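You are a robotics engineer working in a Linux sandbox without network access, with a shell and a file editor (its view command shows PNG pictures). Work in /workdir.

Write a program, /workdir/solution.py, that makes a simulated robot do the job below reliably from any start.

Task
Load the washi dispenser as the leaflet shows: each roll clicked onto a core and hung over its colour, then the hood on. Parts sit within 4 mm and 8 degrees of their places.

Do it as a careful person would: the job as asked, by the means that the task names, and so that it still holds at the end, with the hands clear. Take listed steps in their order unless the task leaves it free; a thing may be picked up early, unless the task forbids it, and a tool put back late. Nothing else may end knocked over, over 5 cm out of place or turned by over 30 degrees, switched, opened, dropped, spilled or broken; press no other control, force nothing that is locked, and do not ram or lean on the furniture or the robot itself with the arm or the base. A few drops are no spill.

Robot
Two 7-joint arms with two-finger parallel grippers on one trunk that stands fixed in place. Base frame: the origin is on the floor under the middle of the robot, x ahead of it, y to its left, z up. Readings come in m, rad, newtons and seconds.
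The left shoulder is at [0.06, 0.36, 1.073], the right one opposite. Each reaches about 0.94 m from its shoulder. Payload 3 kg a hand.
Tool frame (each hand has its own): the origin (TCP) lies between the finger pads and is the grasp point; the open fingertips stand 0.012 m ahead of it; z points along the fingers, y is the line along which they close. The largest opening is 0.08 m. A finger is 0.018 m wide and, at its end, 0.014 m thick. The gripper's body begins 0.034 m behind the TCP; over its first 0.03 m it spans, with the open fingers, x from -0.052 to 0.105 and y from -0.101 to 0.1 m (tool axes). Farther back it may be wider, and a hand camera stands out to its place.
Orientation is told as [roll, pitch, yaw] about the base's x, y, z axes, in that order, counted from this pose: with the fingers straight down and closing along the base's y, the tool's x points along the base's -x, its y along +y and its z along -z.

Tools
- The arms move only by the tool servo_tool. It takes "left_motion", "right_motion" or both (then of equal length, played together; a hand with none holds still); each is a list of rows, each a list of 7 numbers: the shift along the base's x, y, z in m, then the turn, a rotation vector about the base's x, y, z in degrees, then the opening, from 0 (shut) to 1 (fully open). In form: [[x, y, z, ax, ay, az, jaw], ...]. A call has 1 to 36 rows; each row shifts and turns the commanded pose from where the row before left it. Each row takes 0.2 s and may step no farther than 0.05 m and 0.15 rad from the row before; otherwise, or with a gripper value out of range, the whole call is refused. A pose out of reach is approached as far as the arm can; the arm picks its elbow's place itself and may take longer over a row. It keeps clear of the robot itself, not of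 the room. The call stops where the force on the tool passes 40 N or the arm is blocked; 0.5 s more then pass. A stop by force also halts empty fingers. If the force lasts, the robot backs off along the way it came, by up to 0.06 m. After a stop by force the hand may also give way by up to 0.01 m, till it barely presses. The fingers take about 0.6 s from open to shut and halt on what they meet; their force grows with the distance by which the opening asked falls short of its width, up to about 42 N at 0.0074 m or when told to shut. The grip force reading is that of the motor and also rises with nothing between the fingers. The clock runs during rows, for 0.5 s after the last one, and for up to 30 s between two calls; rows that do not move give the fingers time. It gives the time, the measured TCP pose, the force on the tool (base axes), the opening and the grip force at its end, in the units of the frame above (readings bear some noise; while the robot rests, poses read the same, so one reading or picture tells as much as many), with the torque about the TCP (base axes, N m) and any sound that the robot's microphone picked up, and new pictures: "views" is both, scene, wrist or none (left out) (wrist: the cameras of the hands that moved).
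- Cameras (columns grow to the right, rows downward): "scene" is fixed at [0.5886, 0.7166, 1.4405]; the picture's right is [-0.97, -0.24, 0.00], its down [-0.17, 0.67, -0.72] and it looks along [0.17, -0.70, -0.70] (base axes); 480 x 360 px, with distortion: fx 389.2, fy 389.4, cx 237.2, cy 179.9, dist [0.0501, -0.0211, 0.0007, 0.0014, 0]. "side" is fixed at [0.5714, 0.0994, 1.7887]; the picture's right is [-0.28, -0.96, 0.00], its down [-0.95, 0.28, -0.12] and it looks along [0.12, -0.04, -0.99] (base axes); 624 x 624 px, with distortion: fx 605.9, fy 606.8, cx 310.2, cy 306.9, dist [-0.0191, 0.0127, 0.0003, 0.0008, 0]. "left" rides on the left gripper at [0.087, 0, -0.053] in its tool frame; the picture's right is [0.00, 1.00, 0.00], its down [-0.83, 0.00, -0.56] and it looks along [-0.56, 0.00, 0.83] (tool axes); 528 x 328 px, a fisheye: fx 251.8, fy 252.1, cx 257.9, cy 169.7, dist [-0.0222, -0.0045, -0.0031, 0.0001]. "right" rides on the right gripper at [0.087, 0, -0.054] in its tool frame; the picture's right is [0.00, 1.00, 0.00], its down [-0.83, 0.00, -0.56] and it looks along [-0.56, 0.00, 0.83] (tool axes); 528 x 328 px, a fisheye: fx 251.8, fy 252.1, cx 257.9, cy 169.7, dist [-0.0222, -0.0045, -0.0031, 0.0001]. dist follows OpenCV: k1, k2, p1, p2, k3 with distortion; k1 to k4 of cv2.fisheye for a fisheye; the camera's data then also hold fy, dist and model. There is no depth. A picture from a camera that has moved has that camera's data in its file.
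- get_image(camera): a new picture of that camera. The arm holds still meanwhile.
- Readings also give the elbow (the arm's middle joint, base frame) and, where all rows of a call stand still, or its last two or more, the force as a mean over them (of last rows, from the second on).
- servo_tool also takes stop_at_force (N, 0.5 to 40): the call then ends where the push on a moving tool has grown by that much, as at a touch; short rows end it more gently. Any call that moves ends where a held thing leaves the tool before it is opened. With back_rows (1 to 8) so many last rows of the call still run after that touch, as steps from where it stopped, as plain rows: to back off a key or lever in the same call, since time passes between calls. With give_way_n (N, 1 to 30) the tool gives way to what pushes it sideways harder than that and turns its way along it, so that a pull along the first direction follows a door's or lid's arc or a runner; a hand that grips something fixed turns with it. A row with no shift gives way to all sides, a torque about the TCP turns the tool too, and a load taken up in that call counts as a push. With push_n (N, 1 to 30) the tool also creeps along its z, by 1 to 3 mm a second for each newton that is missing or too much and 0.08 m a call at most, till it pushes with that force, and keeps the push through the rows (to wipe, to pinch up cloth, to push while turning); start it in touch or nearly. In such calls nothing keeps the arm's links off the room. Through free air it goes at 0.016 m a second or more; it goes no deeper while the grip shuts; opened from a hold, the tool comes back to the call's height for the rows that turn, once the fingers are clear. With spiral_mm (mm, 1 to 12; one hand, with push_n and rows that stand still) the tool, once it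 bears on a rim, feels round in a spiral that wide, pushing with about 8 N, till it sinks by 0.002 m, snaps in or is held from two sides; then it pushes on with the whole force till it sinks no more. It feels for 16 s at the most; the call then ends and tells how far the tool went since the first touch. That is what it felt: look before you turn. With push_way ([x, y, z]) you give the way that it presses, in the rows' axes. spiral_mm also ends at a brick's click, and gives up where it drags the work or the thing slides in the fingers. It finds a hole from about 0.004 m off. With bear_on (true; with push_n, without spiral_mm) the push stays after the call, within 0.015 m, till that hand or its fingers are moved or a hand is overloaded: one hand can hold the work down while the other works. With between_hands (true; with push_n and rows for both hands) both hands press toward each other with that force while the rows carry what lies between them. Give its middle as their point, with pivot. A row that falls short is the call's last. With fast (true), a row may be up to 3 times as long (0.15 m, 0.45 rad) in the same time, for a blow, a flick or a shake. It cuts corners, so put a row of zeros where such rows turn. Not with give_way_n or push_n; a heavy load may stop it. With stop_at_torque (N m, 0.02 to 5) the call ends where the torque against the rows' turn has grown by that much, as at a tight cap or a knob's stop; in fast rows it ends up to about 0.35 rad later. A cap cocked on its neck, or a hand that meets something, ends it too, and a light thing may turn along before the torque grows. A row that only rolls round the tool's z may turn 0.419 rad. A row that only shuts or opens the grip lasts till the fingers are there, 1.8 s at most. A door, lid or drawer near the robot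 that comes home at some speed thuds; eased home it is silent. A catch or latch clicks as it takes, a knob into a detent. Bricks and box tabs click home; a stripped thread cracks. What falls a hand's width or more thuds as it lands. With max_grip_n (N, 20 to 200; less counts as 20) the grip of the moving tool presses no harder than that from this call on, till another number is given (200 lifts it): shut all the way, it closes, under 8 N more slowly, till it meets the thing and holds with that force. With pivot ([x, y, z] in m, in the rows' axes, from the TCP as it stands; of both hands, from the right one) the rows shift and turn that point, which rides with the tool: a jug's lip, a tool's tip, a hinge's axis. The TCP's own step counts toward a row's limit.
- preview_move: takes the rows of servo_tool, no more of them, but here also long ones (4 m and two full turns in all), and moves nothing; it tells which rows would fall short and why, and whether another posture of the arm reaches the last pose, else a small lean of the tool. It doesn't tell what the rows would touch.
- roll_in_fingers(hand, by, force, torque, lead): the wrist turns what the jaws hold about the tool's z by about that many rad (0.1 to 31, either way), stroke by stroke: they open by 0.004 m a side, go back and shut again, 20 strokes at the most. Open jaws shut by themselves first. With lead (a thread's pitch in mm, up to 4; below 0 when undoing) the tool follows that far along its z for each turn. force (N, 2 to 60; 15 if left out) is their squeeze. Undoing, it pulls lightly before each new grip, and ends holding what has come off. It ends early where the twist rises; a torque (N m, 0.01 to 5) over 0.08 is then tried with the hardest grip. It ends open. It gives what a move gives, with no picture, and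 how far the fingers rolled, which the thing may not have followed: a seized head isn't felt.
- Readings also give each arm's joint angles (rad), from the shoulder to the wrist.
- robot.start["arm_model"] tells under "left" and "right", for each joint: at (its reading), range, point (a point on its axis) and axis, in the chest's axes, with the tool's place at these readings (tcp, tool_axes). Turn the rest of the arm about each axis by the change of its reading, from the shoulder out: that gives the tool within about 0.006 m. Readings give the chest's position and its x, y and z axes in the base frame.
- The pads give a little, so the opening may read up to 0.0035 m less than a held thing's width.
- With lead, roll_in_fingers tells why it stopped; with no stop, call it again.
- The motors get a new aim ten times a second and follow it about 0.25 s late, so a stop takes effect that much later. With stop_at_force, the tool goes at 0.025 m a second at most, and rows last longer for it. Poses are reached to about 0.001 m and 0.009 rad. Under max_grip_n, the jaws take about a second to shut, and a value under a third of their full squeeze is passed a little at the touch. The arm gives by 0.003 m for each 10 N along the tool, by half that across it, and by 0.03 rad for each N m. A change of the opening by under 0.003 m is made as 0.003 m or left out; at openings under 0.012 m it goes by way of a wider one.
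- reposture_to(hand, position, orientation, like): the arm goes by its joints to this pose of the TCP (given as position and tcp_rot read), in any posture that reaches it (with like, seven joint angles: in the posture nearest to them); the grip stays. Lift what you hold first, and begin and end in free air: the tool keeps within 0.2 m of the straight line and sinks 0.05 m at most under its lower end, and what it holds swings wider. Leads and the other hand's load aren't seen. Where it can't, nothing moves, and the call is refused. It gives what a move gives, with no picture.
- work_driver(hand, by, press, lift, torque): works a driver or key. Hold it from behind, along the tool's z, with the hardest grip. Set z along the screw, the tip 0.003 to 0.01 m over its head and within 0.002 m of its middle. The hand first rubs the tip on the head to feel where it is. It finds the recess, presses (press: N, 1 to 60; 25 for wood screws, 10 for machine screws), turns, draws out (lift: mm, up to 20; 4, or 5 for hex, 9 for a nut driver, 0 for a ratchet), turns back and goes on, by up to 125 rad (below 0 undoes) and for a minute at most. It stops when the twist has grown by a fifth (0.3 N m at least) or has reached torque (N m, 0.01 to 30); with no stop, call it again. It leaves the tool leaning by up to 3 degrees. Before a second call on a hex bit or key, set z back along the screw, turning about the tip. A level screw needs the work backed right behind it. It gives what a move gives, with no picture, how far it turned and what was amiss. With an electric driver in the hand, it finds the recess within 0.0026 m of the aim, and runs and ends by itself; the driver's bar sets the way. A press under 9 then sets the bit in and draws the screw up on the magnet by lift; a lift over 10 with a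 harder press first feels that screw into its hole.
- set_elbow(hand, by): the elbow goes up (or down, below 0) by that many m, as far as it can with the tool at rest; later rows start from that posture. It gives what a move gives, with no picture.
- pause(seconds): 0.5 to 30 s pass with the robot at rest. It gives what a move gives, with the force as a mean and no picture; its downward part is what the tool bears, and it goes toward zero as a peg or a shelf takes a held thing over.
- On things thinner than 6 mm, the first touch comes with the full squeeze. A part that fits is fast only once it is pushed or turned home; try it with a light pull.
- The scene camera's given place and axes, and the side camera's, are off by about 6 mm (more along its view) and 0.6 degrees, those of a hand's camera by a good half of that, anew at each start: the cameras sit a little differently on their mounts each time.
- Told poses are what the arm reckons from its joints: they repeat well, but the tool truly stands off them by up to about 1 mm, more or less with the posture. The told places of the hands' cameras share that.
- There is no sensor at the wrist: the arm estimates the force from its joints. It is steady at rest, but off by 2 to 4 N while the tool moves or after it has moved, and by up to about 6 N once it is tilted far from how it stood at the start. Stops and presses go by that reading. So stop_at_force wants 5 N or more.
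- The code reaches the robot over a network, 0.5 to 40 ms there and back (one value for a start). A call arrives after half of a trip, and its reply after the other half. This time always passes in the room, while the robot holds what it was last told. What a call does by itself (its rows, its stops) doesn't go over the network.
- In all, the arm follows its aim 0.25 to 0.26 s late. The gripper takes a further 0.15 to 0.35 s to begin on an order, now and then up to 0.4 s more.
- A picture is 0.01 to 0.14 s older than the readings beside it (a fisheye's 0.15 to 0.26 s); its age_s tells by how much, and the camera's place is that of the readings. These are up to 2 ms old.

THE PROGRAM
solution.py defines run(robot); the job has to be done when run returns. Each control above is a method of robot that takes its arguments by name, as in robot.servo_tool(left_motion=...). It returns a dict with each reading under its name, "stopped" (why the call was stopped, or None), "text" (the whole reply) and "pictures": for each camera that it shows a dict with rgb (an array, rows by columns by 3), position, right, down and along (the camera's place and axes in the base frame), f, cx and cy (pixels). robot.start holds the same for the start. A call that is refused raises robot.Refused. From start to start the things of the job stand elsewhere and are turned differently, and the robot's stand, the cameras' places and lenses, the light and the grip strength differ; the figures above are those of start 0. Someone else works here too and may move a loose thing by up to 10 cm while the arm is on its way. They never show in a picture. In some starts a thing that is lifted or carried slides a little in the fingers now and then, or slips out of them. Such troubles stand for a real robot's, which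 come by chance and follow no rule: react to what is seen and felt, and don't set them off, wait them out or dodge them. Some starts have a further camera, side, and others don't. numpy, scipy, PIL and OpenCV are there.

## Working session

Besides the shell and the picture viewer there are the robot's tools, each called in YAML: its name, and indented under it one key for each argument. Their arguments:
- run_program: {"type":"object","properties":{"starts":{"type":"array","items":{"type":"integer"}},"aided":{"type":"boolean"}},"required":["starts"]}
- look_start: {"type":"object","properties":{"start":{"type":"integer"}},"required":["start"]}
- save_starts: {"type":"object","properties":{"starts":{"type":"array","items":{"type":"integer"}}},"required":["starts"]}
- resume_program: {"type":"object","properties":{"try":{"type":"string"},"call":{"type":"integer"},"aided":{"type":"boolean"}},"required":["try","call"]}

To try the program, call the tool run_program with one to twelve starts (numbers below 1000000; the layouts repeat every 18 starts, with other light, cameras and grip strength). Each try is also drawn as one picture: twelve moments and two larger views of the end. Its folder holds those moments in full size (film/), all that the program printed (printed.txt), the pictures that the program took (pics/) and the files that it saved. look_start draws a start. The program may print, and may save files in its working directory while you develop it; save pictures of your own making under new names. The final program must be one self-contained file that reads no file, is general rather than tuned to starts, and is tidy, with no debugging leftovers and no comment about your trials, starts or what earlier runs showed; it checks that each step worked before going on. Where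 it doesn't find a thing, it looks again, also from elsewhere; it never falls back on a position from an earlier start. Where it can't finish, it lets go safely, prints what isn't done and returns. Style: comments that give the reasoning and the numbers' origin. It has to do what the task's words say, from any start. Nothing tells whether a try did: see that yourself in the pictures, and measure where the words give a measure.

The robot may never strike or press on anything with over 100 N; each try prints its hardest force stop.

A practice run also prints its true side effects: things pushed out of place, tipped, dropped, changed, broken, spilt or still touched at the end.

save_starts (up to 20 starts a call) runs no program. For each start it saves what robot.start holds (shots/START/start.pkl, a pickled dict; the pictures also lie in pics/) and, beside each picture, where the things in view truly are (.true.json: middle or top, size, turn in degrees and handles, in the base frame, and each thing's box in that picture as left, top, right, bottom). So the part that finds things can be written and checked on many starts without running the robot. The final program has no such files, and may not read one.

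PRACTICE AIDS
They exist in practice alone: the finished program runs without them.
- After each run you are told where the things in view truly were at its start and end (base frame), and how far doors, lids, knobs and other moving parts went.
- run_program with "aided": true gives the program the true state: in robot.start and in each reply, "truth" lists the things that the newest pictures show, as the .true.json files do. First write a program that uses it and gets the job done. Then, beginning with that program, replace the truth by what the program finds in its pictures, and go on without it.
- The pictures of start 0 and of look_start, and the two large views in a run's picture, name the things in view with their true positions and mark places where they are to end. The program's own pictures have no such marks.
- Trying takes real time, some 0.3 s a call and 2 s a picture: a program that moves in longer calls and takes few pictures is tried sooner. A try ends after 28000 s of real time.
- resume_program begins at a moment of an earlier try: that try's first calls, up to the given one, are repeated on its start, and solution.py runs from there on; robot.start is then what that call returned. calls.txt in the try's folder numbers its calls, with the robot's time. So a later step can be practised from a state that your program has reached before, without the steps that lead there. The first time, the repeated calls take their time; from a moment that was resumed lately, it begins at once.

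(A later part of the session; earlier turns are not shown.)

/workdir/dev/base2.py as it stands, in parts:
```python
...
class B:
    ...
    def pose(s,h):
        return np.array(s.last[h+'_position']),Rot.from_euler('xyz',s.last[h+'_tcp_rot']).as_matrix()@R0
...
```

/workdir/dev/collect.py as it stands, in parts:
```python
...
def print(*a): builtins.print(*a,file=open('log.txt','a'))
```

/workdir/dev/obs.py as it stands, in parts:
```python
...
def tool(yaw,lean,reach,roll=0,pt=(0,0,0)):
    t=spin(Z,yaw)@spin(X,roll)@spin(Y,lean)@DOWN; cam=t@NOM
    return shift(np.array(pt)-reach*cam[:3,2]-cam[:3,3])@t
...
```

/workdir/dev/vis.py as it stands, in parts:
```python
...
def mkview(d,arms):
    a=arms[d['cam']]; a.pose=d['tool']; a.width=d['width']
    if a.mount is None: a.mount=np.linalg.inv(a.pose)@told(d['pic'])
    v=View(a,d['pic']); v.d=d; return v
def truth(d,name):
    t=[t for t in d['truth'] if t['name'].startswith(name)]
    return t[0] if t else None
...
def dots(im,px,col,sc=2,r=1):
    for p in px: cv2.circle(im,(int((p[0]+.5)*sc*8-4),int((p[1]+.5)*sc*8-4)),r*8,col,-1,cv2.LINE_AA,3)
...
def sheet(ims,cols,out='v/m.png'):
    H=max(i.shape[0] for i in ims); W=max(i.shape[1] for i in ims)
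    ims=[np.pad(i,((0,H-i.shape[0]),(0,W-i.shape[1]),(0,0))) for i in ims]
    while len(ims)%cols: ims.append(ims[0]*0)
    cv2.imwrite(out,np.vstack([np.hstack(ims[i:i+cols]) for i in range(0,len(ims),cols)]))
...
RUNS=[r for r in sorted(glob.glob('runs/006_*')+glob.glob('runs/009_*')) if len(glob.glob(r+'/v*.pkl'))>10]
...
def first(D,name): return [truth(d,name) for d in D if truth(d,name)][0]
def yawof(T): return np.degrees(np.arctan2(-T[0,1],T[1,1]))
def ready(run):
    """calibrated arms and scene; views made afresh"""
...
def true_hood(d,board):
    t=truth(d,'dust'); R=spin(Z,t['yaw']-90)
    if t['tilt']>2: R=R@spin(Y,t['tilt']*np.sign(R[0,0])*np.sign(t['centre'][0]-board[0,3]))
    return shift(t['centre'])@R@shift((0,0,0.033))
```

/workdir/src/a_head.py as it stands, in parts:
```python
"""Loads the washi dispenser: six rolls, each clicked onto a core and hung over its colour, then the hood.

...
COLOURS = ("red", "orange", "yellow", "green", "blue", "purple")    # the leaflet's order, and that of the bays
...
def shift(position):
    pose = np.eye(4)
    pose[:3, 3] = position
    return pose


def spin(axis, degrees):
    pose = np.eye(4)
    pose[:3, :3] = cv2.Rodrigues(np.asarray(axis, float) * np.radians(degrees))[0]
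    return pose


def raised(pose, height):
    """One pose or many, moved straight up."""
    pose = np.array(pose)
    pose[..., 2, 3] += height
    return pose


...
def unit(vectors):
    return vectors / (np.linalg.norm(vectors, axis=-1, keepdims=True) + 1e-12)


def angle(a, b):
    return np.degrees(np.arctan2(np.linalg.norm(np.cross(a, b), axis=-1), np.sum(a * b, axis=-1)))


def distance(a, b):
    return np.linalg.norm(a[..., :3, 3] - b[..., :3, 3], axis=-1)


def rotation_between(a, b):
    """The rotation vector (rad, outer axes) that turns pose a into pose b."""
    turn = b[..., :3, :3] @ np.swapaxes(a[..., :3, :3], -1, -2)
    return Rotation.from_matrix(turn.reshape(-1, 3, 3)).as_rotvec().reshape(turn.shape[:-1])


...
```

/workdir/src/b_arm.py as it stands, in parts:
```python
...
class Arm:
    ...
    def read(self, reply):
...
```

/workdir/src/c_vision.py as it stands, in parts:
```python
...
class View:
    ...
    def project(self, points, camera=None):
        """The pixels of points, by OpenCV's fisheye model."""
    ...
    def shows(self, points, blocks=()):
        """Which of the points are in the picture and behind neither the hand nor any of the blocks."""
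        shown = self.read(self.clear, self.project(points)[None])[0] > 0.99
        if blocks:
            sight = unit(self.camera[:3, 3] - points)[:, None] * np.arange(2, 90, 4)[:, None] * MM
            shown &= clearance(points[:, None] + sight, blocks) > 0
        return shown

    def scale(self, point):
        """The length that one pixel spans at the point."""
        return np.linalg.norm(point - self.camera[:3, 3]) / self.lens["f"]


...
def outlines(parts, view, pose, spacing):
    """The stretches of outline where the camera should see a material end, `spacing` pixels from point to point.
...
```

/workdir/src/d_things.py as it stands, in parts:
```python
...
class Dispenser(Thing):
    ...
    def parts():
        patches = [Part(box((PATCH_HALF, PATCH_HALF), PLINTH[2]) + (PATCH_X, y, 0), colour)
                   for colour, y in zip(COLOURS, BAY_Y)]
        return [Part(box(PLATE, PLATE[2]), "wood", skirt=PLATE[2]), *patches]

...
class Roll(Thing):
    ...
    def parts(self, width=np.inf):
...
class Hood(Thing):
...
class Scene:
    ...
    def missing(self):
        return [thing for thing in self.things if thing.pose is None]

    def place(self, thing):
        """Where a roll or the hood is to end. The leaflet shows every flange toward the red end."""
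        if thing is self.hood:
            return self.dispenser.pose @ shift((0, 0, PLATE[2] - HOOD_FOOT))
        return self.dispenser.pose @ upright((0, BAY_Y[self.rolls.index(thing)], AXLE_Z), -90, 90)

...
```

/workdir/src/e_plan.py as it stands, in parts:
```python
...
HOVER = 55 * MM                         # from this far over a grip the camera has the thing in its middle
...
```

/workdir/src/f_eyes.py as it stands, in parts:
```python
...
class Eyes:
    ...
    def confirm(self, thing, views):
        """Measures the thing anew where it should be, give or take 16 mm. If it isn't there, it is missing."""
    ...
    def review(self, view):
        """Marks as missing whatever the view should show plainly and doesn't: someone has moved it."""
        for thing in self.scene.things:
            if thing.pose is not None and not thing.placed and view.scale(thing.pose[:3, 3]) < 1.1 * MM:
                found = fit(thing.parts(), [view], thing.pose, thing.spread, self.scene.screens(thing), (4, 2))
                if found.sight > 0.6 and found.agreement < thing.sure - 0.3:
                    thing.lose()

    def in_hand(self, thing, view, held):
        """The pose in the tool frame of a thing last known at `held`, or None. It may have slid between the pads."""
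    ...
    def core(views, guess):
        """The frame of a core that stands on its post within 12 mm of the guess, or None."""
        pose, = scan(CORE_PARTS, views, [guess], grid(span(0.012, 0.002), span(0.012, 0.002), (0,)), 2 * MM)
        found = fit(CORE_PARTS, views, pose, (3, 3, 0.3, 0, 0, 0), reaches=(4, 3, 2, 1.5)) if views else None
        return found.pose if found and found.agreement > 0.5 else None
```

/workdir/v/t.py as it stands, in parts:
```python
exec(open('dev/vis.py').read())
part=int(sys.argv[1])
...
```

```bash
cd /workdir && cat > v/t2.py <<'EOF'
exec(open('dev/vis.py').read())
part=int(sys.argv[1])
for k in sys.argv[2:]: exec(k)
R={}
def rec(k,v): R.setdefault(k,[]).append(v)
_fit=fit; LAST=[]
def fit(*a,**k):
    f=_fit(*a,**k); LAST.append(f); return f
for run in RUNS[:6][part::2]:
    arms,D,eyes=ready(run); sc=eyes.scene; b=np.array([*first(D,'loading')['centre'][:2],0.749])
    sc.posts=[shift(b+(x,y,0.041)) for x in(-.05,.04) for y in(.165,.243,.321)]; disp0=sc.dispenser.pose
    for i,d in enumerate(D):
        tag=d['tag']
        if 'survey' in tag: continue
        for r in sc.rolls: r.pose,r.cored,r.placed=d['rolls'][r.material]
        v=mkview(d,arms)
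        if truth(d,'dust'): sc.hood.pose=true_hood(d,sc.board)
        TD=truth(d,'washi disp')
        if 'cover' in tag:
            if not truth(d,'dust'): continue
            H=sc.hood.pose
            if d['width']<0.03:
                held=eyes.in_hand(sc.hood,v,np.linalg.inv(v.tool)@H@shift((0.002,0.001,-0.003))@spin(Z,2))
                if held is None: print('hood in hand lost',run,i+1); continue
                P=v.tool@held; ok=eyes.confirm(sc.dispenser,[v]); ag=max(f.agreement for f in LAST[-2:])
                if not ok: print('disp lost',run,i+1,ag); sc.dispenser.pose=disp0; continue
                print(run[5:],i+1,'hood held',((P[:3,3]-H[:3,3])*1000).round(1),np.degrees(rotation_between(H,P)).round(1),'disp',((sc.dispenser.pose[:3,3]-(*TD['centre'][:2],.749))*1000).round(1),round(yawof(sc.dispenser.pose),2),TD['yaw'],round(ag,2),round(LAST[-1].sight,2))
            else:
                LAST.clear(); ok=eyes.confirm(sc.hood,[v]); f=max(LAST,key=lambda f:f.evidence); P=f.pose
                print(run[5:],i+1,tag,ok,((P[:3,3]-H[:3,3])*1000).round(1),np.degrees(rotation_between(H,P)).round(1),round(f.agreement,2),round(f.sight,2))
            continue
        col=d['colour'] if tag!='hang' else COLOURS[(COLOURS+('hood',)).index(d['colour'])-1]
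        roll=sc.rolls[COLOURS.index(col)]; T=truth(d,col)
        if T is None: continue
        if tag.startswith('carry'):
            if d['width']<0.03: continue
            take=D[i-1]['tool']; g=np.linalg.inv(raised(take,-HOVER))@roll.pose
            LAST.clear(); held=eyes.in_hand(roll,v,g); f=max(LAST,key=lambda f:f.evidence); e=(f.pose[:3,3]-T['centre'])*1000
            if 'press' in tag:
                c=min(sc.posts,key=lambda c:distance(c,f.pose)); core=eyes.core([v],shift((0.001,0.001,0))@c)
                rec('core rel',[*(e-(LAST[-1].pose[:3,3]-c[:3,3])*1000)@v.tool[:3,:3],LAST[-1].agreement,LAST[-1].sight])
            if 'hang' in tag and TD:
                LAST.clear(); sc.dispenser.pose=disp0; ok=eyes.confirm(sc.dispenser,[v]); g=max(LAST,key=lambda f:f.evidence); 
                if not ok: print('disp lost',run,i+1); sc.dispenser.pose=g.pose
                tb=shift((*TD['centre'][:2],.749))@spin(Z,TD['yaw']+90); est=sc.place(roll); sc.dispenser.pose=tb; tb=sc.place(roll); sc.dispenser.pose=disp0; old=sc.place(roll)
                rec('bay rel',[*(e-(est[:3,3]-tb[:3,3])*1000),*(e-(old[:3,3]-tb[:3,3])*1000),g.agreement,g.sight])
            e=e@v.tool[:3,:3]
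        else:
            P0=roll.pose; LAST.clear(); ok=eyes.confirm(roll,[v]); f=max(LAST[:2],key=lambda f:f.evidence); e=(f.pose[:3,3]-T['centre'])@v.tool[:3,:3]*1000
            if roll.cored: rec('flip '+tag,[LAST[2].evidence/f.evidence])
            roll.pose=f.pose
            LAST.clear(); eyes.review(v)
            if sc.missing(): print(run[5:],i+1,tag,'review lost',[t.name for t in sc.missing()],[(round(f.agreement,2),round(f.sight,2)) for f in LAST])
            for g in LAST:
                if g.sight>0.6: rec('review',[g.agreement])
            sc.dispenser.pose=disp0
        tilt=angle(f.pose[:3,2],Z); rec(tag,[*e,min(tilt,180-tilt)-min(T['tilt'],180-T['tilt']),f.agreement,f.sight])
        if np.abs(e).max()>3 or abs(R[tag][-1][3])>2 or f.agreement<0.7: print(run[5:],i+1,tag,col,np.round(R[tag][-1],2))
for k,v in R.items(): print(k,len(v),'mean',np.mean(v,0).round(2),'sd',np.std(v,0).round(2),'min',np.min(v,0).round(2)[-2:],'max',np.max(v,0).round(2)[-1:])
EOF
export OMP_NUM_THREADS=1 OPENBLAS_NUM_THREADS=1; (python v/t2.py 0 > v/o1.txt 2>&1 & python v/t2.py 1 > v/o2.txt 2>&1; wait); cat v/o1.txt v/o2.txt
```

```text
006_start2 34 pick_press_give_core green [ 20.73 -29.14  -9.37   0.73   0.92   1.  ]
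006_start2 57 look_cover True [-1.   1.1 -0.3] [-0.9 -0.   0.4] 0.8 0.97
006_start2 58 look_cover True [-0.9  0.9  0.2] [-1.  -0.3  0.2] 0.76 0.96
006_start2 59 pick_cover True [-0.9  0.7  0.1] [-1.  -0.1  0.3] 0.74 1.0
hood in hand lost runs/006_start2 60
hood in hand lost runs/006_start2 61
disp lost runs/006_start2 62 0.33613445378151263
006_start2 63 cover True [-5.5 -0.6 -0.5] [-0.1  2.6  0.1] 0.69 0.72
006_start2 64 look_cover True [-0.4 -0.  -0.1] [-0.3 -0.2  0.1] 0.82 0.36
006_start2 65 look_cover True [-8.2 -5.9  2.4] [-0.4  0.4 -0.1] 0.6 0.72
006_start4 63 look_cover True [-1.1  0.   1.4] [-0.   0.1  0.1] 0.64 0.9
006_start4 64 look_cover True [ 0.  -0.6  0.6] [-0.1  0.3 -0. ] 0.79 0.94
006_start4 65 pick_cover True [-0.9 -0.1  0.5] [-0.1  0.   0.3] 0.67 0.83
006_start4 66 hood held [-1.   0.5  0.3] [ 0.1 -0.1  0.2] disp [-0.2  0.6  0.1] 0.03 -90.0 0.99 0.25
006_start4 67 hood held [-0.8  1.2 -0.1] [ 0.1 -0.1  0.2] disp [-0.2  0.8  0.3] -0.06 -90.0 1.0 0.25
006_start4 68 hood held [ 0.9 -0.   0. ] [5.8 5.4 3.2] disp [-0.1  0.6  1.2] 0.14 -90.0 0.44 0.22
006_start4 69 cover True [-7.   0.9 -1.2] [-0.2 -0.6 -0.2] 0.54 0.57
006_start4 70 look_cover True [ 1.3 -0.8 -0.1] [0.8 1.3 0.5] 0.77 0.36
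006_start4 71 look_cover True [-3.7 -2.8 -0.5] [-0.2  2.7 -0.1] 0.59 0.67
review 74 mean [0.9] sd [0.1] min [0.53] max [1.]
pick_set_down_give_core 6 mean [-0.27  0.41 -1.36  0.36  0.96  1.  ] sd [0.49 0.36 0.15 0.12 0.02 0.  ] min [0.93 1.  ] max [1.]
carry_set_down_give_core 5 mean [-0.29  0.23 -1.02  0.61  0.95  0.71] sd [0.23 0.5  0.53 0.24 0.04 0.04] min [0.89 0.63] max [0.74]
pick_press_give_core 15 mean [ 1.29 -1.71 -1.8   0.62  0.97  1.  ] sd [5.2  7.34 2.03 0.23 0.03 0.  ] min [0.92 1.  ] max [1.]
core rel 13 mean [-0.04 -0.05 -1.28  0.9   0.94] sd [0.55 0.29 0.57 0.08 0.07] min [0.73 0.83] max [1.]
carry_press_give_core 13 mean [-0.21  0.28 -1.05  0.5   0.96  0.71] sd [0.49 0.38 0.51 0.19 0.05 0.04] min [0.86 0.62] max [0.74]
flip pick_set_down_stand 13 mean [0.64] sd [0.04] min [0.58] max [0.7]
pick_set_down_stand 13 mean [ 0.02  0.54 -0.69  0.36  0.92  1.  ] sd [0.24 0.4  0.36 0.19 0.03 0.  ] min [0.82 1.  ] max [1.]
carry_set_down_stand 13 mean [ 0.03  0.14 -1.34 -0.16  0.99  0.5 ] sd [0.31 0.38 0.38 0.14 0.01 0.1 ] min [0.96 0.34] max [0.63]
flip pick_hang 13 mean [0.66] sd [0.09] min [0.52] max [0.86]
pick_hang 13 mean [ 0.16  0.33 -0.6  -0.47  0.93  1.  ] sd [0.25 0.34 0.21 0.53 0.04 0.  ] min [0.85 1.  ] max [1.]
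bay rel 13 mean [ 0.21  0.09  0.7   0.29 -0.18  0.69  0.99  0.33] sd [0.33 0.62 0.32 0.3  0.38 0.35 0.01 0.05] min [0.95 0.23] max [0.44]
carry_hang 13 mean [ 0.06  0.33 -1.26 -1.27  0.99  0.51] sd [0.44 0.34 0.42 0.23 0.01 0.02] min [0.96 0.48] max [0.54]
flip hang 13 mean [0.8] sd [0.07] min [0.63] max [0.91]
hang 13 mean [-0.16  0.37 -0.72 -0.35  0.94  0.65] sd [0.33 0.25 0.24 0.21 0.05 0.1 ] min [0.85 0.56] max [0.88]
006_start5 55 look_cover True [0.3 1.4 0.2] [0.  0.1 0.1] 0.76 0.96
006_start5 56 look_cover True [-0.   0.8  0. ] [0.1 0.  0. ] 0.81 0.95
006_start5 57 pick_cover True [0.7 1.9 0.2] [-0.3  0.3 -0.2] 0.77 0.88
006_start5 58 hood held [-6.8 13.9 10.9] [-5.8 -1.2  0.3] disp [ 0.8  0.7 -0.1] -5.61 -96.0 0.71 0.56
006_start5 59 hood held [-3.3  1.5 -5.2] [-0.6 -3.9  0.8] disp [ 0.6  0.5 -0.2] -5.64 -96.0 0.68 0.57
hood in hand lost runs/006_start5 60
006_start5 61 cover True [ 0.7  0.  -1.3] [ 2.2 -0.5  1.5] 0.79 0.35
006_start5 62 look_cover True [ 0.3  0.5 -0.9] [0.7 0.3 0.5] 0.74 0.36
006_start5 63 look_cover True [-0.3  0.1 -0.2] [-0.1  0.7 -0.1] 0.73 0.36
review 60 mean [0.89] sd [0.12] min [0.44] max [1.]
pick_press_give_core 12 mean [ 0.28  0.54 -0.75  0.54  0.96  1.  ] sd [0.53 0.49 0.3  0.23 0.03 0.  ] min [0.92 1.  ] max [1.]
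core rel 11 mean [-0.34  0.16 -0.5   0.87  0.83] sd [0.55 0.41 0.55 0.1  0.1 ] min [0.62 0.61] max [1.]
carry_press_give_core 11 mean [-0.15  0.49 -0.4   0.44  0.94  0.73] sd [0.47 0.39 0.52 0.28 0.09 0.03] min [0.75 0.65] max [0.76]
flip pick_set_down_stand 11 mean [0.61] sd [0.03] min [0.56] max [0.69]
pick_set_down_stand 11 mean [0.13 0.19 0.23 0.49 0.93 1.  ] sd [0.31 0.35 0.39 0.15 0.03 0.  ] min [0.87 1.  ] max [1.]
carry_set_down_stand 10 mean [ 0.39  0.69 -0.18 -0.16  0.98  0.6 ] sd [0.44 0.61 0.42 0.1  0.02 0.02] min [0.94 0.55] max [0.62]
flip pick_hang 10 mean [0.62] sd [0.07] min [0.55] max [0.77]
pick_hang 10 mean [ 0.46  0.73  0.23 -0.36  0.93  1.  ] sd [0.76 0.47 0.27 0.25 0.04 0.  ] min [0.86 1.  ] max [1.]
bay rel 10 mean [ 0.11  0.28  0.69 -2.6   0.15  0.46  0.96  0.37] sd [0.38 0.51 0.25 4.61 0.83 0.37 0.06 0.08] min [0.82 0.24] max [0.53]
carry_hang 10 mean [ 0.7   0.65 -0.4  -1.04  0.99  0.58] sd [0.64 0.48 0.38 0.58 0.01 0.05] min [0.96 0.52] max [0.7]
flip hang 10 mean [0.83] sd [0.07] min [0.7] max [0.95]
hang 10 mean [ 0.47  0.48  0.07 -0.29  0.91  0.66] sd [0.47 0.56 0.38 0.24 0.07 0.11] min [0.73 0.49] max [0.9]
```

```bash
cd /workdir && cat > v/t7.py <<'EOF'
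exec(open('dev/vis.py').read())
ims=[]
for run,i in ((RUNS[2],60),(RUNS[2],62),(RUNS[5],58),(RUNS[5],60),(RUNS[2],63),(RUNS[2],65)):
    arms,D,eyes=ready(run); d=D[i-1]; v=mkview(d,arms); H=true_hood(d,eyes.scene.board); print(truth(d,'dust'))
    f=fit(Hood.parts(),[v],H,(1,1,1,1,1,1),(),(3,2,1.5)); print(((f.pose[:3,3]-H[:3,3])*1000).round(1),np.degrees(rotation_between(H,f.pose)).round(1),f.agreement,f.sight)
    im=cv2.resize(v.lens['rgb'][...,::-1],None,fx=2,fy=2,interpolation=cv2.INTER_CUBIC)
    for part,P,_,inw in outlines(Hood.parts(),v,f.pose,12): dots(im,v.project(P),(255,0,255))
    ims.append(im[:,40:-40])
sheet(ims,2)
EOF
export OMP_NUM_THREADS=1 OPENBLAS_NUM_THREADS=1; python v/t7.py
```

```text
{'name': 'dust hood', 'centre': [0.64, 0.074, 0.86], 'size': [0.205, 0.066, 0.079], 'yaw': 90.0, 'tilt': 1, 'foot_top_z': [0.818, 0.901]}
[-0.5  1.3  0.4] [-1.1  0.1  0.1] 0.576530612244898 0.8615384615384616
{'name': 'dust hood', 'centre': [0.64, 0.075, 0.811], 'size': [0.205, 0.066, 0.079], 'yaw': 90.0, 'tilt': 1, 'foot_top_z': [0.769, 0.852]}
[-0.   1.  -0.1] [-1.1  0.3  0. ] 0.40966921119592875 0.8637362637362638
{'name': 'dust hood', 'centre': [0.424, -0.026, 0.861], 'size': [0.205, 0.066, 0.079], 'yaw': -96.0, 'tilt': 0, 'foot_top_z': [0.821, 0.9]}
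[ 1.4  1.3 -0.2] [-0.1  0.6  0.1] 0.71 0.6772009029345373
{'name': 'dust hood', 'centre': [0.426, -0.026, 0.81], 'size': [0.205, 0.066, 0.079], 'yaw': -96.0, 'tilt': 0, 'foot_top_z': [0.771, 0.85]}
[0.4 1.5 0.3] [-0.1  0.6  0.1] 0.5551839464882943 0.6749435665914221
{'name': 'dust hood', 'centre': [0.641, 0.076, 0.795], 'size': [0.205, 0.066, 0.079], 'yaw': 90.0, 'tilt': 0, 'foot_top_z': [0.756, 0.835]}
[-0.4 -0.2 -0.1] [0.  0.7 0.3] 0.4691075514874142 1.0
{'name': 'dust hood', 'centre': [0.641, 0.076, 0.795], 'size': [0.205, 0.066, 0.079], 'yaw': 90.0, 'tilt': 0, 'foot_top_z': [0.756, 0.835]}
[-0.6 -0.3  0.8] [-0.   0.3  0. ] 0.49489795918367346 0.9491525423728814
```

View /workdir/v/m.png

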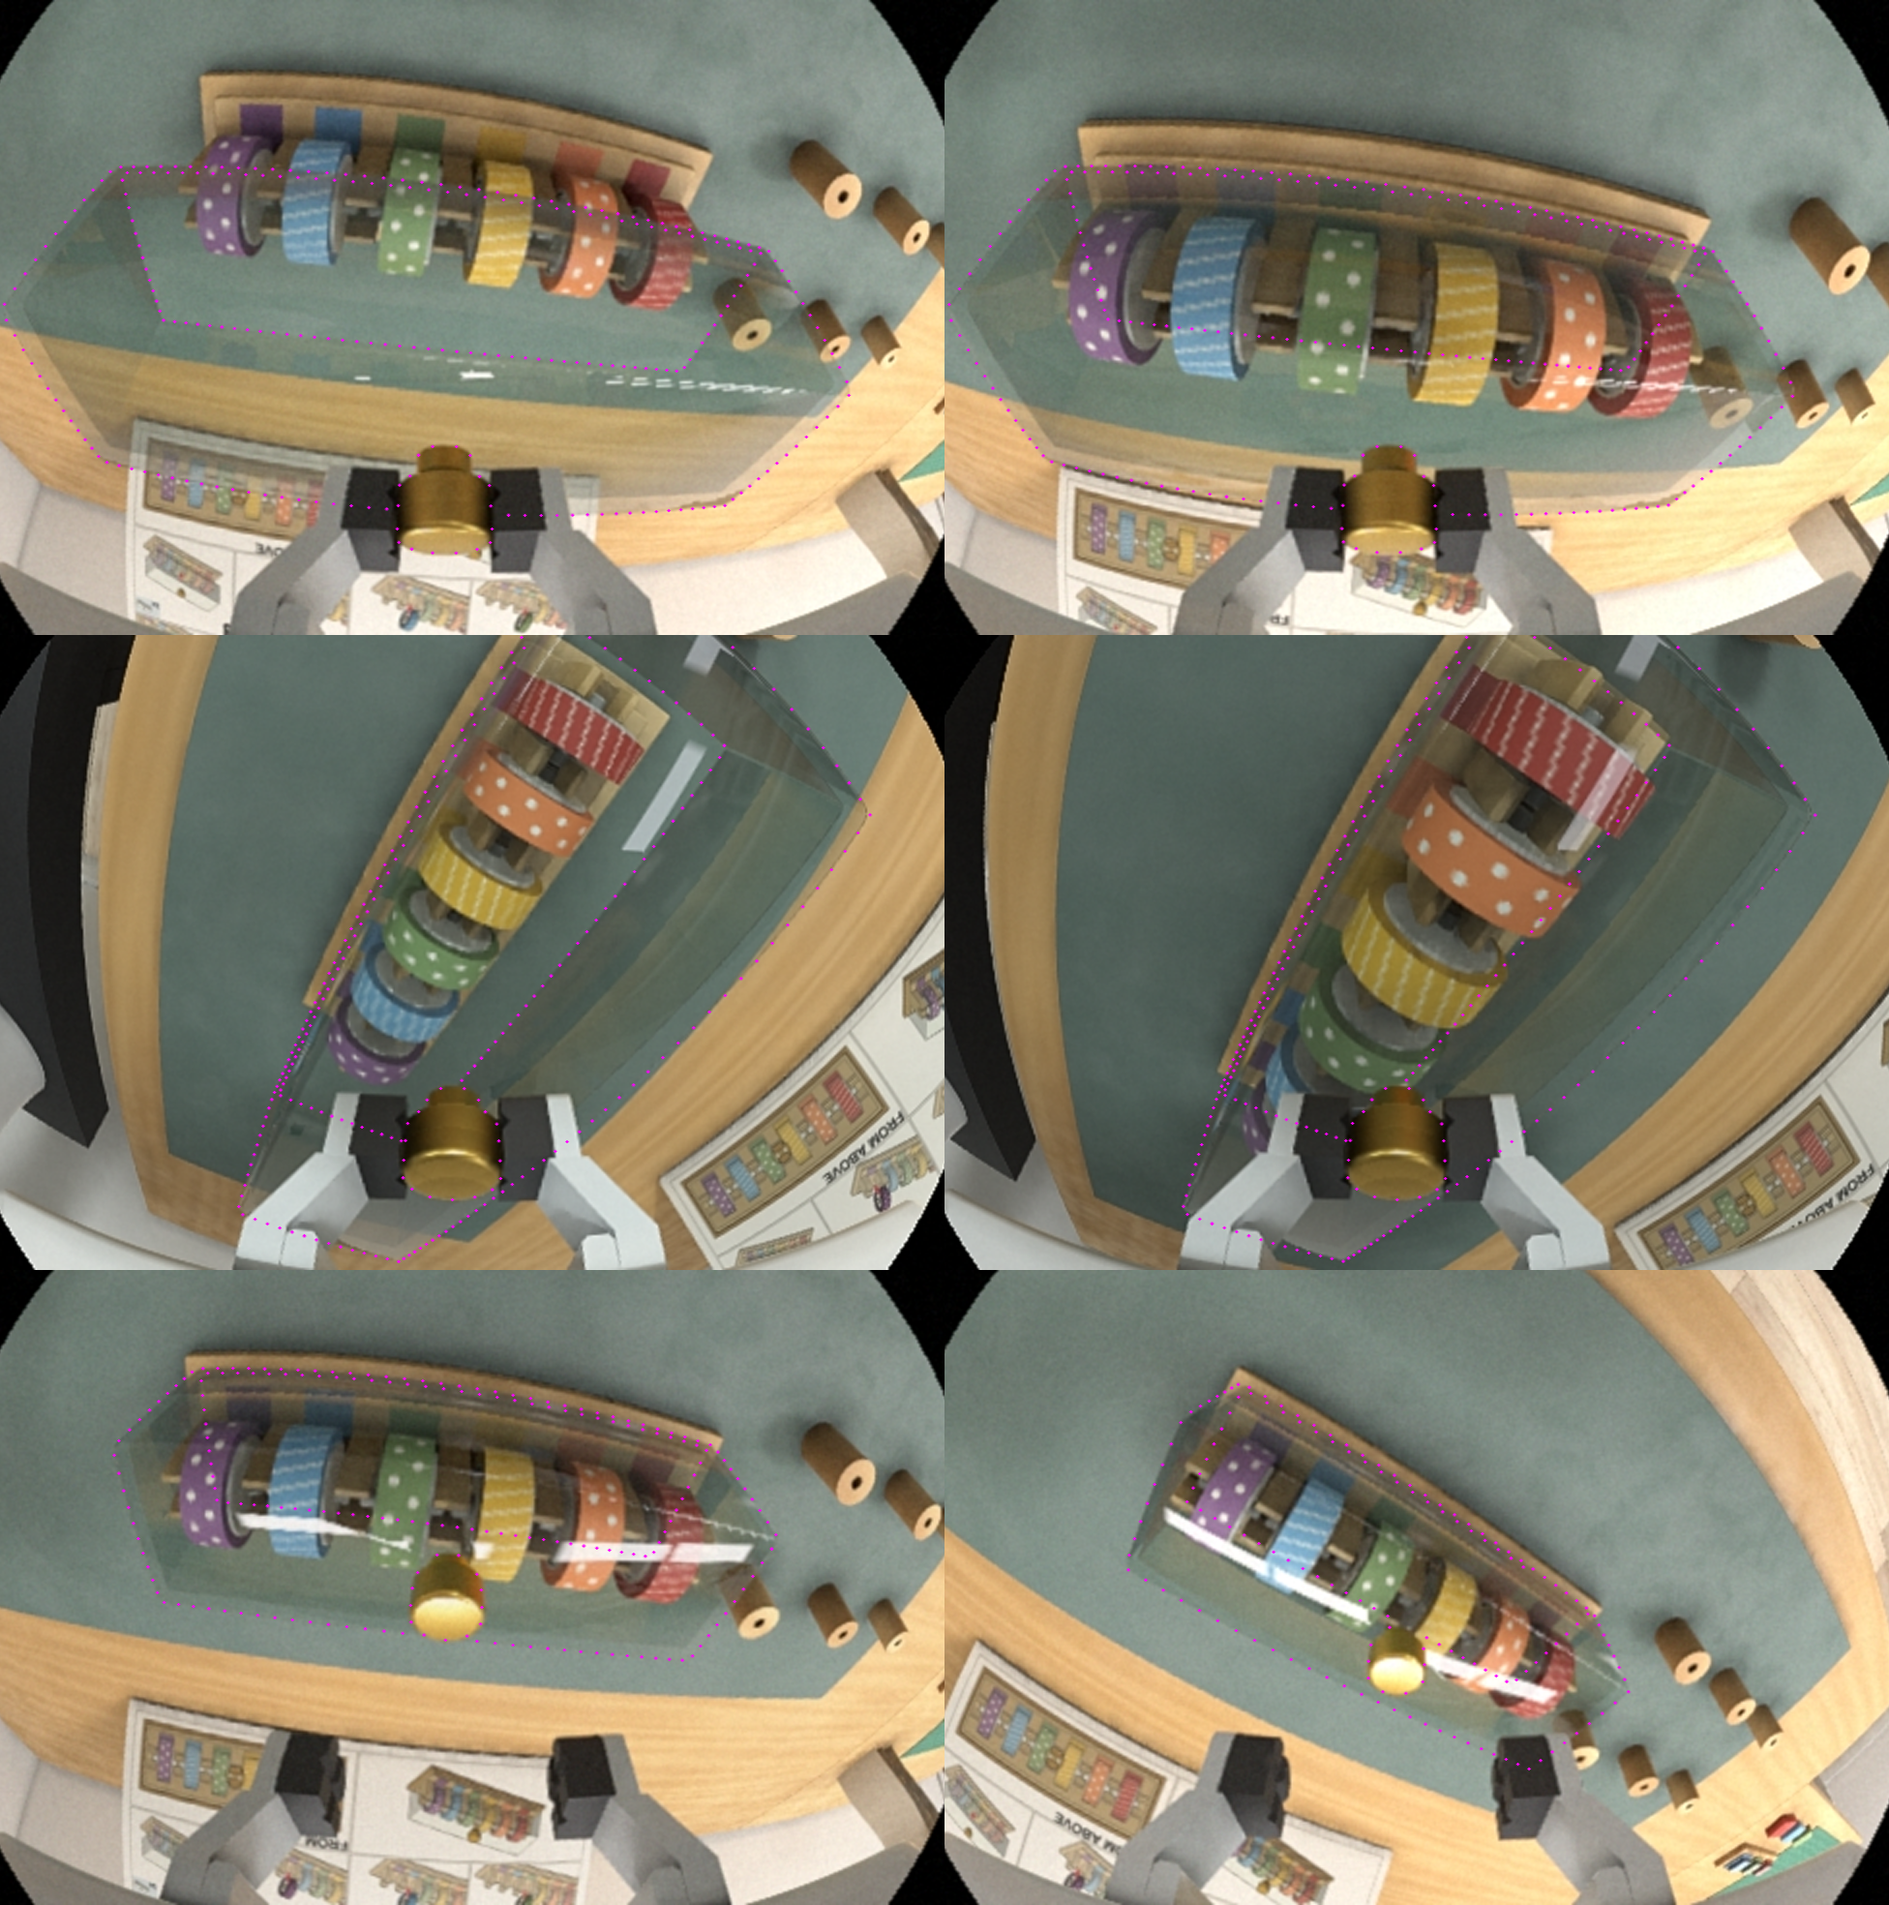

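```bash
cd /workdir && cat > v/t8.py <<'EOF'
exec(open('dev/vis.py').read())
S={}; ALL=[]
for run in RUNS:
    arms,D,eyes=ready(run)
    for n,d in enumerate(D):
        if ('cover' in d['tag'] or '_do' in d['tag']) and truth(d,'dust') and n>12:
            v=mkview(d,arms); H=true_hood(d,eyes.scene.board)
            if v.scale(H[:3,3])>0.001: continue
            f=fit(Hood.parts(),[v],H,(1,1,1,1,1,1),(),(3,2,1.5))
            if f.sight<0.5: continue
            ALL.append((run,n,f.pose,d['width']<0.03,d['tag'],f.agreement))
            L=np.log(v.rgb*v.arm.gains+4)
            for mat,P,al,inw in outlines(Hood.parts()[:2],v,f.pose,3.5):
                s=v.shows(P); P=P[s]; inw=inw[s]
                if not len(P): continue
                px=v.project(P); nrm=unit(v.project(P+inw*1e-4)-px)
                a=v.read(L,(px+1.5*nrm)[None])[0]; b=v.read(L,(px-1.5*nrm)[None])[0]
                bg=v.read(v.shares['board'],(px-2*nrm)[None])[0]>0.5; wd=v.read(v.shares['wood'],(px-2*nrm)[None])[0]>0.5
                loc=(P-f.pose[:3,3])@f.pose[:3,:3]; inner=(np.abs(loc[:,0])<0.0318)&(np.abs(loc[:,1])<0.1011)
                kind=np.where(inner,'inner',np.where(loc[:,2]<-0.0712,'rim',np.where(loc[:,2]>-0.0129,'roof','vert')))
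                for k,x,y,dd in zip(kind,bg,wd,a-b): S.setdefault((str(k),'board' if x else 'wood' if y else 'other'),[]).append(dd)
pickle.dump(ALL,open('v/hoods.pkl','wb')); print(len(ALL))
for k in sorted(S):
    a=np.array(S[k]); l=a.mean(1); print(k,len(a),'median rgb',np.median(a,0).round(3),'lum pct',np.percentile(l,[10,25,50,75,90]).round(3),'R-G',np.percentile(a[:,0]-a[:,1],[10,50,90]).round(3),'B-G',np.percentile(a[:,2]-a[:,1],[10,50,90]).round(3))
# slides of rolls
for run in RUNS[:6]:
    arms,D,eyes=ready(run); sc=eyes.scene; out=[]
    for i,d in enumerate(D):
        if d['tag'].startswith('carry') and d['width']>0.03:
            for r in sc.rolls: r.pose,r.cored,r.placed=d['rolls'][r.material]
            roll=sc.rolls[COLOURS.index(d['colour'])]; v=mkview(d,arms); g=np.linalg.inv(raised(D[i-1]['tool'],-HOVER))@roll.pose
            h=eyes.in_hand(roll,v,g); e=v.tool[:3,:3]@(h-g)[:3,3]*1000; a=angle(h[:3,2],g[:3,2])
            if np.linalg.norm(e)>2.5 or a>2.5: print(run,i+1,d['tag'],e.round(1),round(a,1))
EOF
export OMP_NUM_THREADS=1 OPENBLAS_NUM_THREADS=1; time python v/t8.py
```

```text
103
('inner', 'board') 8155 median rgb [-0.051 -0.08  -0.098] lum pct [-0.208 -0.16  -0.081  0.033  0.077] R-G [-0.024  0.013  0.076] B-G [-0.046 -0.011  0.014]
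('inner', 'other') 2708 median rgb [0.008 0.016 0.018] lum pct [-0.155 -0.038  0.014  0.06   0.14 ] R-G [-0.056 -0.003  0.065] B-G [-0.09   0.003  0.055]
('inner', 'wood') 6428 median rgb [-0.187 -0.164 -0.152] lum pct [-0.299 -0.246 -0.169  0.017  0.082] R-G [-0.043 -0.013  0.038] B-G [-0.056 -0.004  0.051]
('rim', 'board') 4072 median rgb [-0.158 -0.203 -0.229] lum pct [-0.267 -0.232 -0.194 -0.151 -0.085] R-G [0.013 0.039 0.107] B-G [-0.065 -0.021 -0.004]
('rim', 'other') 303 median rgb [-0.214 -0.166 -0.175] lum pct [-0.313 -0.275 -0.182 -0.08   0.002] R-G [-0.171 -0.027  0.087] B-G [-0.144 -0.006  0.147]
('rim', 'wood') 1744 median rgb [-0.273 -0.229 -0.145] lum pct [-0.33  -0.274 -0.22  -0.133 -0.037] R-G [-0.09  -0.051 -0.001] B-G [-0.004  0.074  0.143]
('roof', 'board') 2121 median rgb [-0.088 -0.078 -0.093] lum pct [-0.278 -0.195 -0.086 -0.019  0.065] R-G [-0.022 -0.002  0.039] B-G [-0.025 -0.01   0.01 ]
('roof', 'other') 1282 median rgb [-0.121 -0.101 -0.116] lum pct [-0.389 -0.255 -0.111 -0.027  0.053] R-G [-0.04  -0.013  0.055] B-G [-0.115 -0.013  0.018]
('roof', 'wood') 4961 median rgb [-0.102 -0.09  -0.093] lum pct [-0.252 -0.136 -0.093 -0.053  0.002] R-G [-0.048 -0.019  0.033] B-G [-0.04  -0.003  0.072]
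('vert', 'board') 1823 median rgb [-0.12  -0.139 -0.159] lum pct [-0.246 -0.193 -0.141 -0.077 -0.01 ] R-G [-0.02   0.016  0.088] B-G [-0.053 -0.018 -0.001]
('vert', 'other') 85 median rgb [-0.026 -0.071 -0.082] lum pct [-0.188 -0.12  -0.076  0.055  0.2  ] R-G [-0.054  0.015  0.09 ] B-G [-0.084 -0.019  0.07 ]
('vert', 'wood') 960 median rgb [-0.159 -0.148 -0.151] lum pct [-0.277 -0.214 -0.155 -0.11  -0.063] R-G [-0.046 -0.016  0.04 ] B-G [-0.045  0.001  0.06 ]
runs/006_start0 14 carry_set_down_give_core [-1.4 -0.4  3.3] 1.1
runs/006_start0 18 carry_set_down_stand [-0.2 -0.3  2.9] 0.4
runs/006_start0 20 carry_hang [2.4 0.9 1.2] 1.3
runs/006_start1 18 carry_hang [-2.9 -0.9  0.7] 0.3
runs/006_start1 25 carry_hang [ 2.1  2.1 -0.4] 1.6
runs/006_start1 32 carry_hang [ 1.8  2.7 -0.4] 1.9
runs/006_start2 18 carry_hang [3.9 0.4 1.3] 0.9
runs/006_start2 25 carry_hang [3.6 0.6 1. ] 0.9
runs/006_start2 32 carry_hang [4.3 0.8 1.3] 1.2
runs/006_start2 37 carry_press_give_core [-1.1 -1.3  2.8] 1.2
runs/006_start2 48 carry_hang [3.2 0.9 1.3] 0.8
runs/006_start2 55 carry_hang [ 2.7 -0.   1.6] 1.4
runs/006_start3 18 carry_hang [4.2 1.5 1.2] 1.3
runs/006_start4 30 carry_press_give_core [0.1 0.6 3.3] 0.1
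runs/006_start4 34 carry_hang [4.  1.8 0.9] 1.5
runs/006_start4 39 carry_press_give_core [0.4 0.4 3.3] 0.4
runs/006_start4 48 carry_press_give_core [ 0.9 -0.2  2.7] 0.3
runs/006_start4 55 carry_set_down_give_core [0.3 0.3 2.8] 0.5
runs/006_start4 57 carry_press_give_core [-0.9  0.2  3.2] 0.3
runs/006_start4 59 carry_set_down_stand [0.7 4.9 0.5] 0.7
runs/006_start5 25 carry_hang [-2.9  0.9  0.4] 1.7
runs/006_start5 32 carry_hang [-2.9 -0.8  0.3] 1.5
runs/006_start5 39 carry_hang [ 1.6  0.8 -6.9] 1.2
runs/006_start5 53 carry_hang [ 2.7 -0.6 -0.1] 1.1
real	0m21.334s
user	0m21.081s
sys	0m0.156s
```

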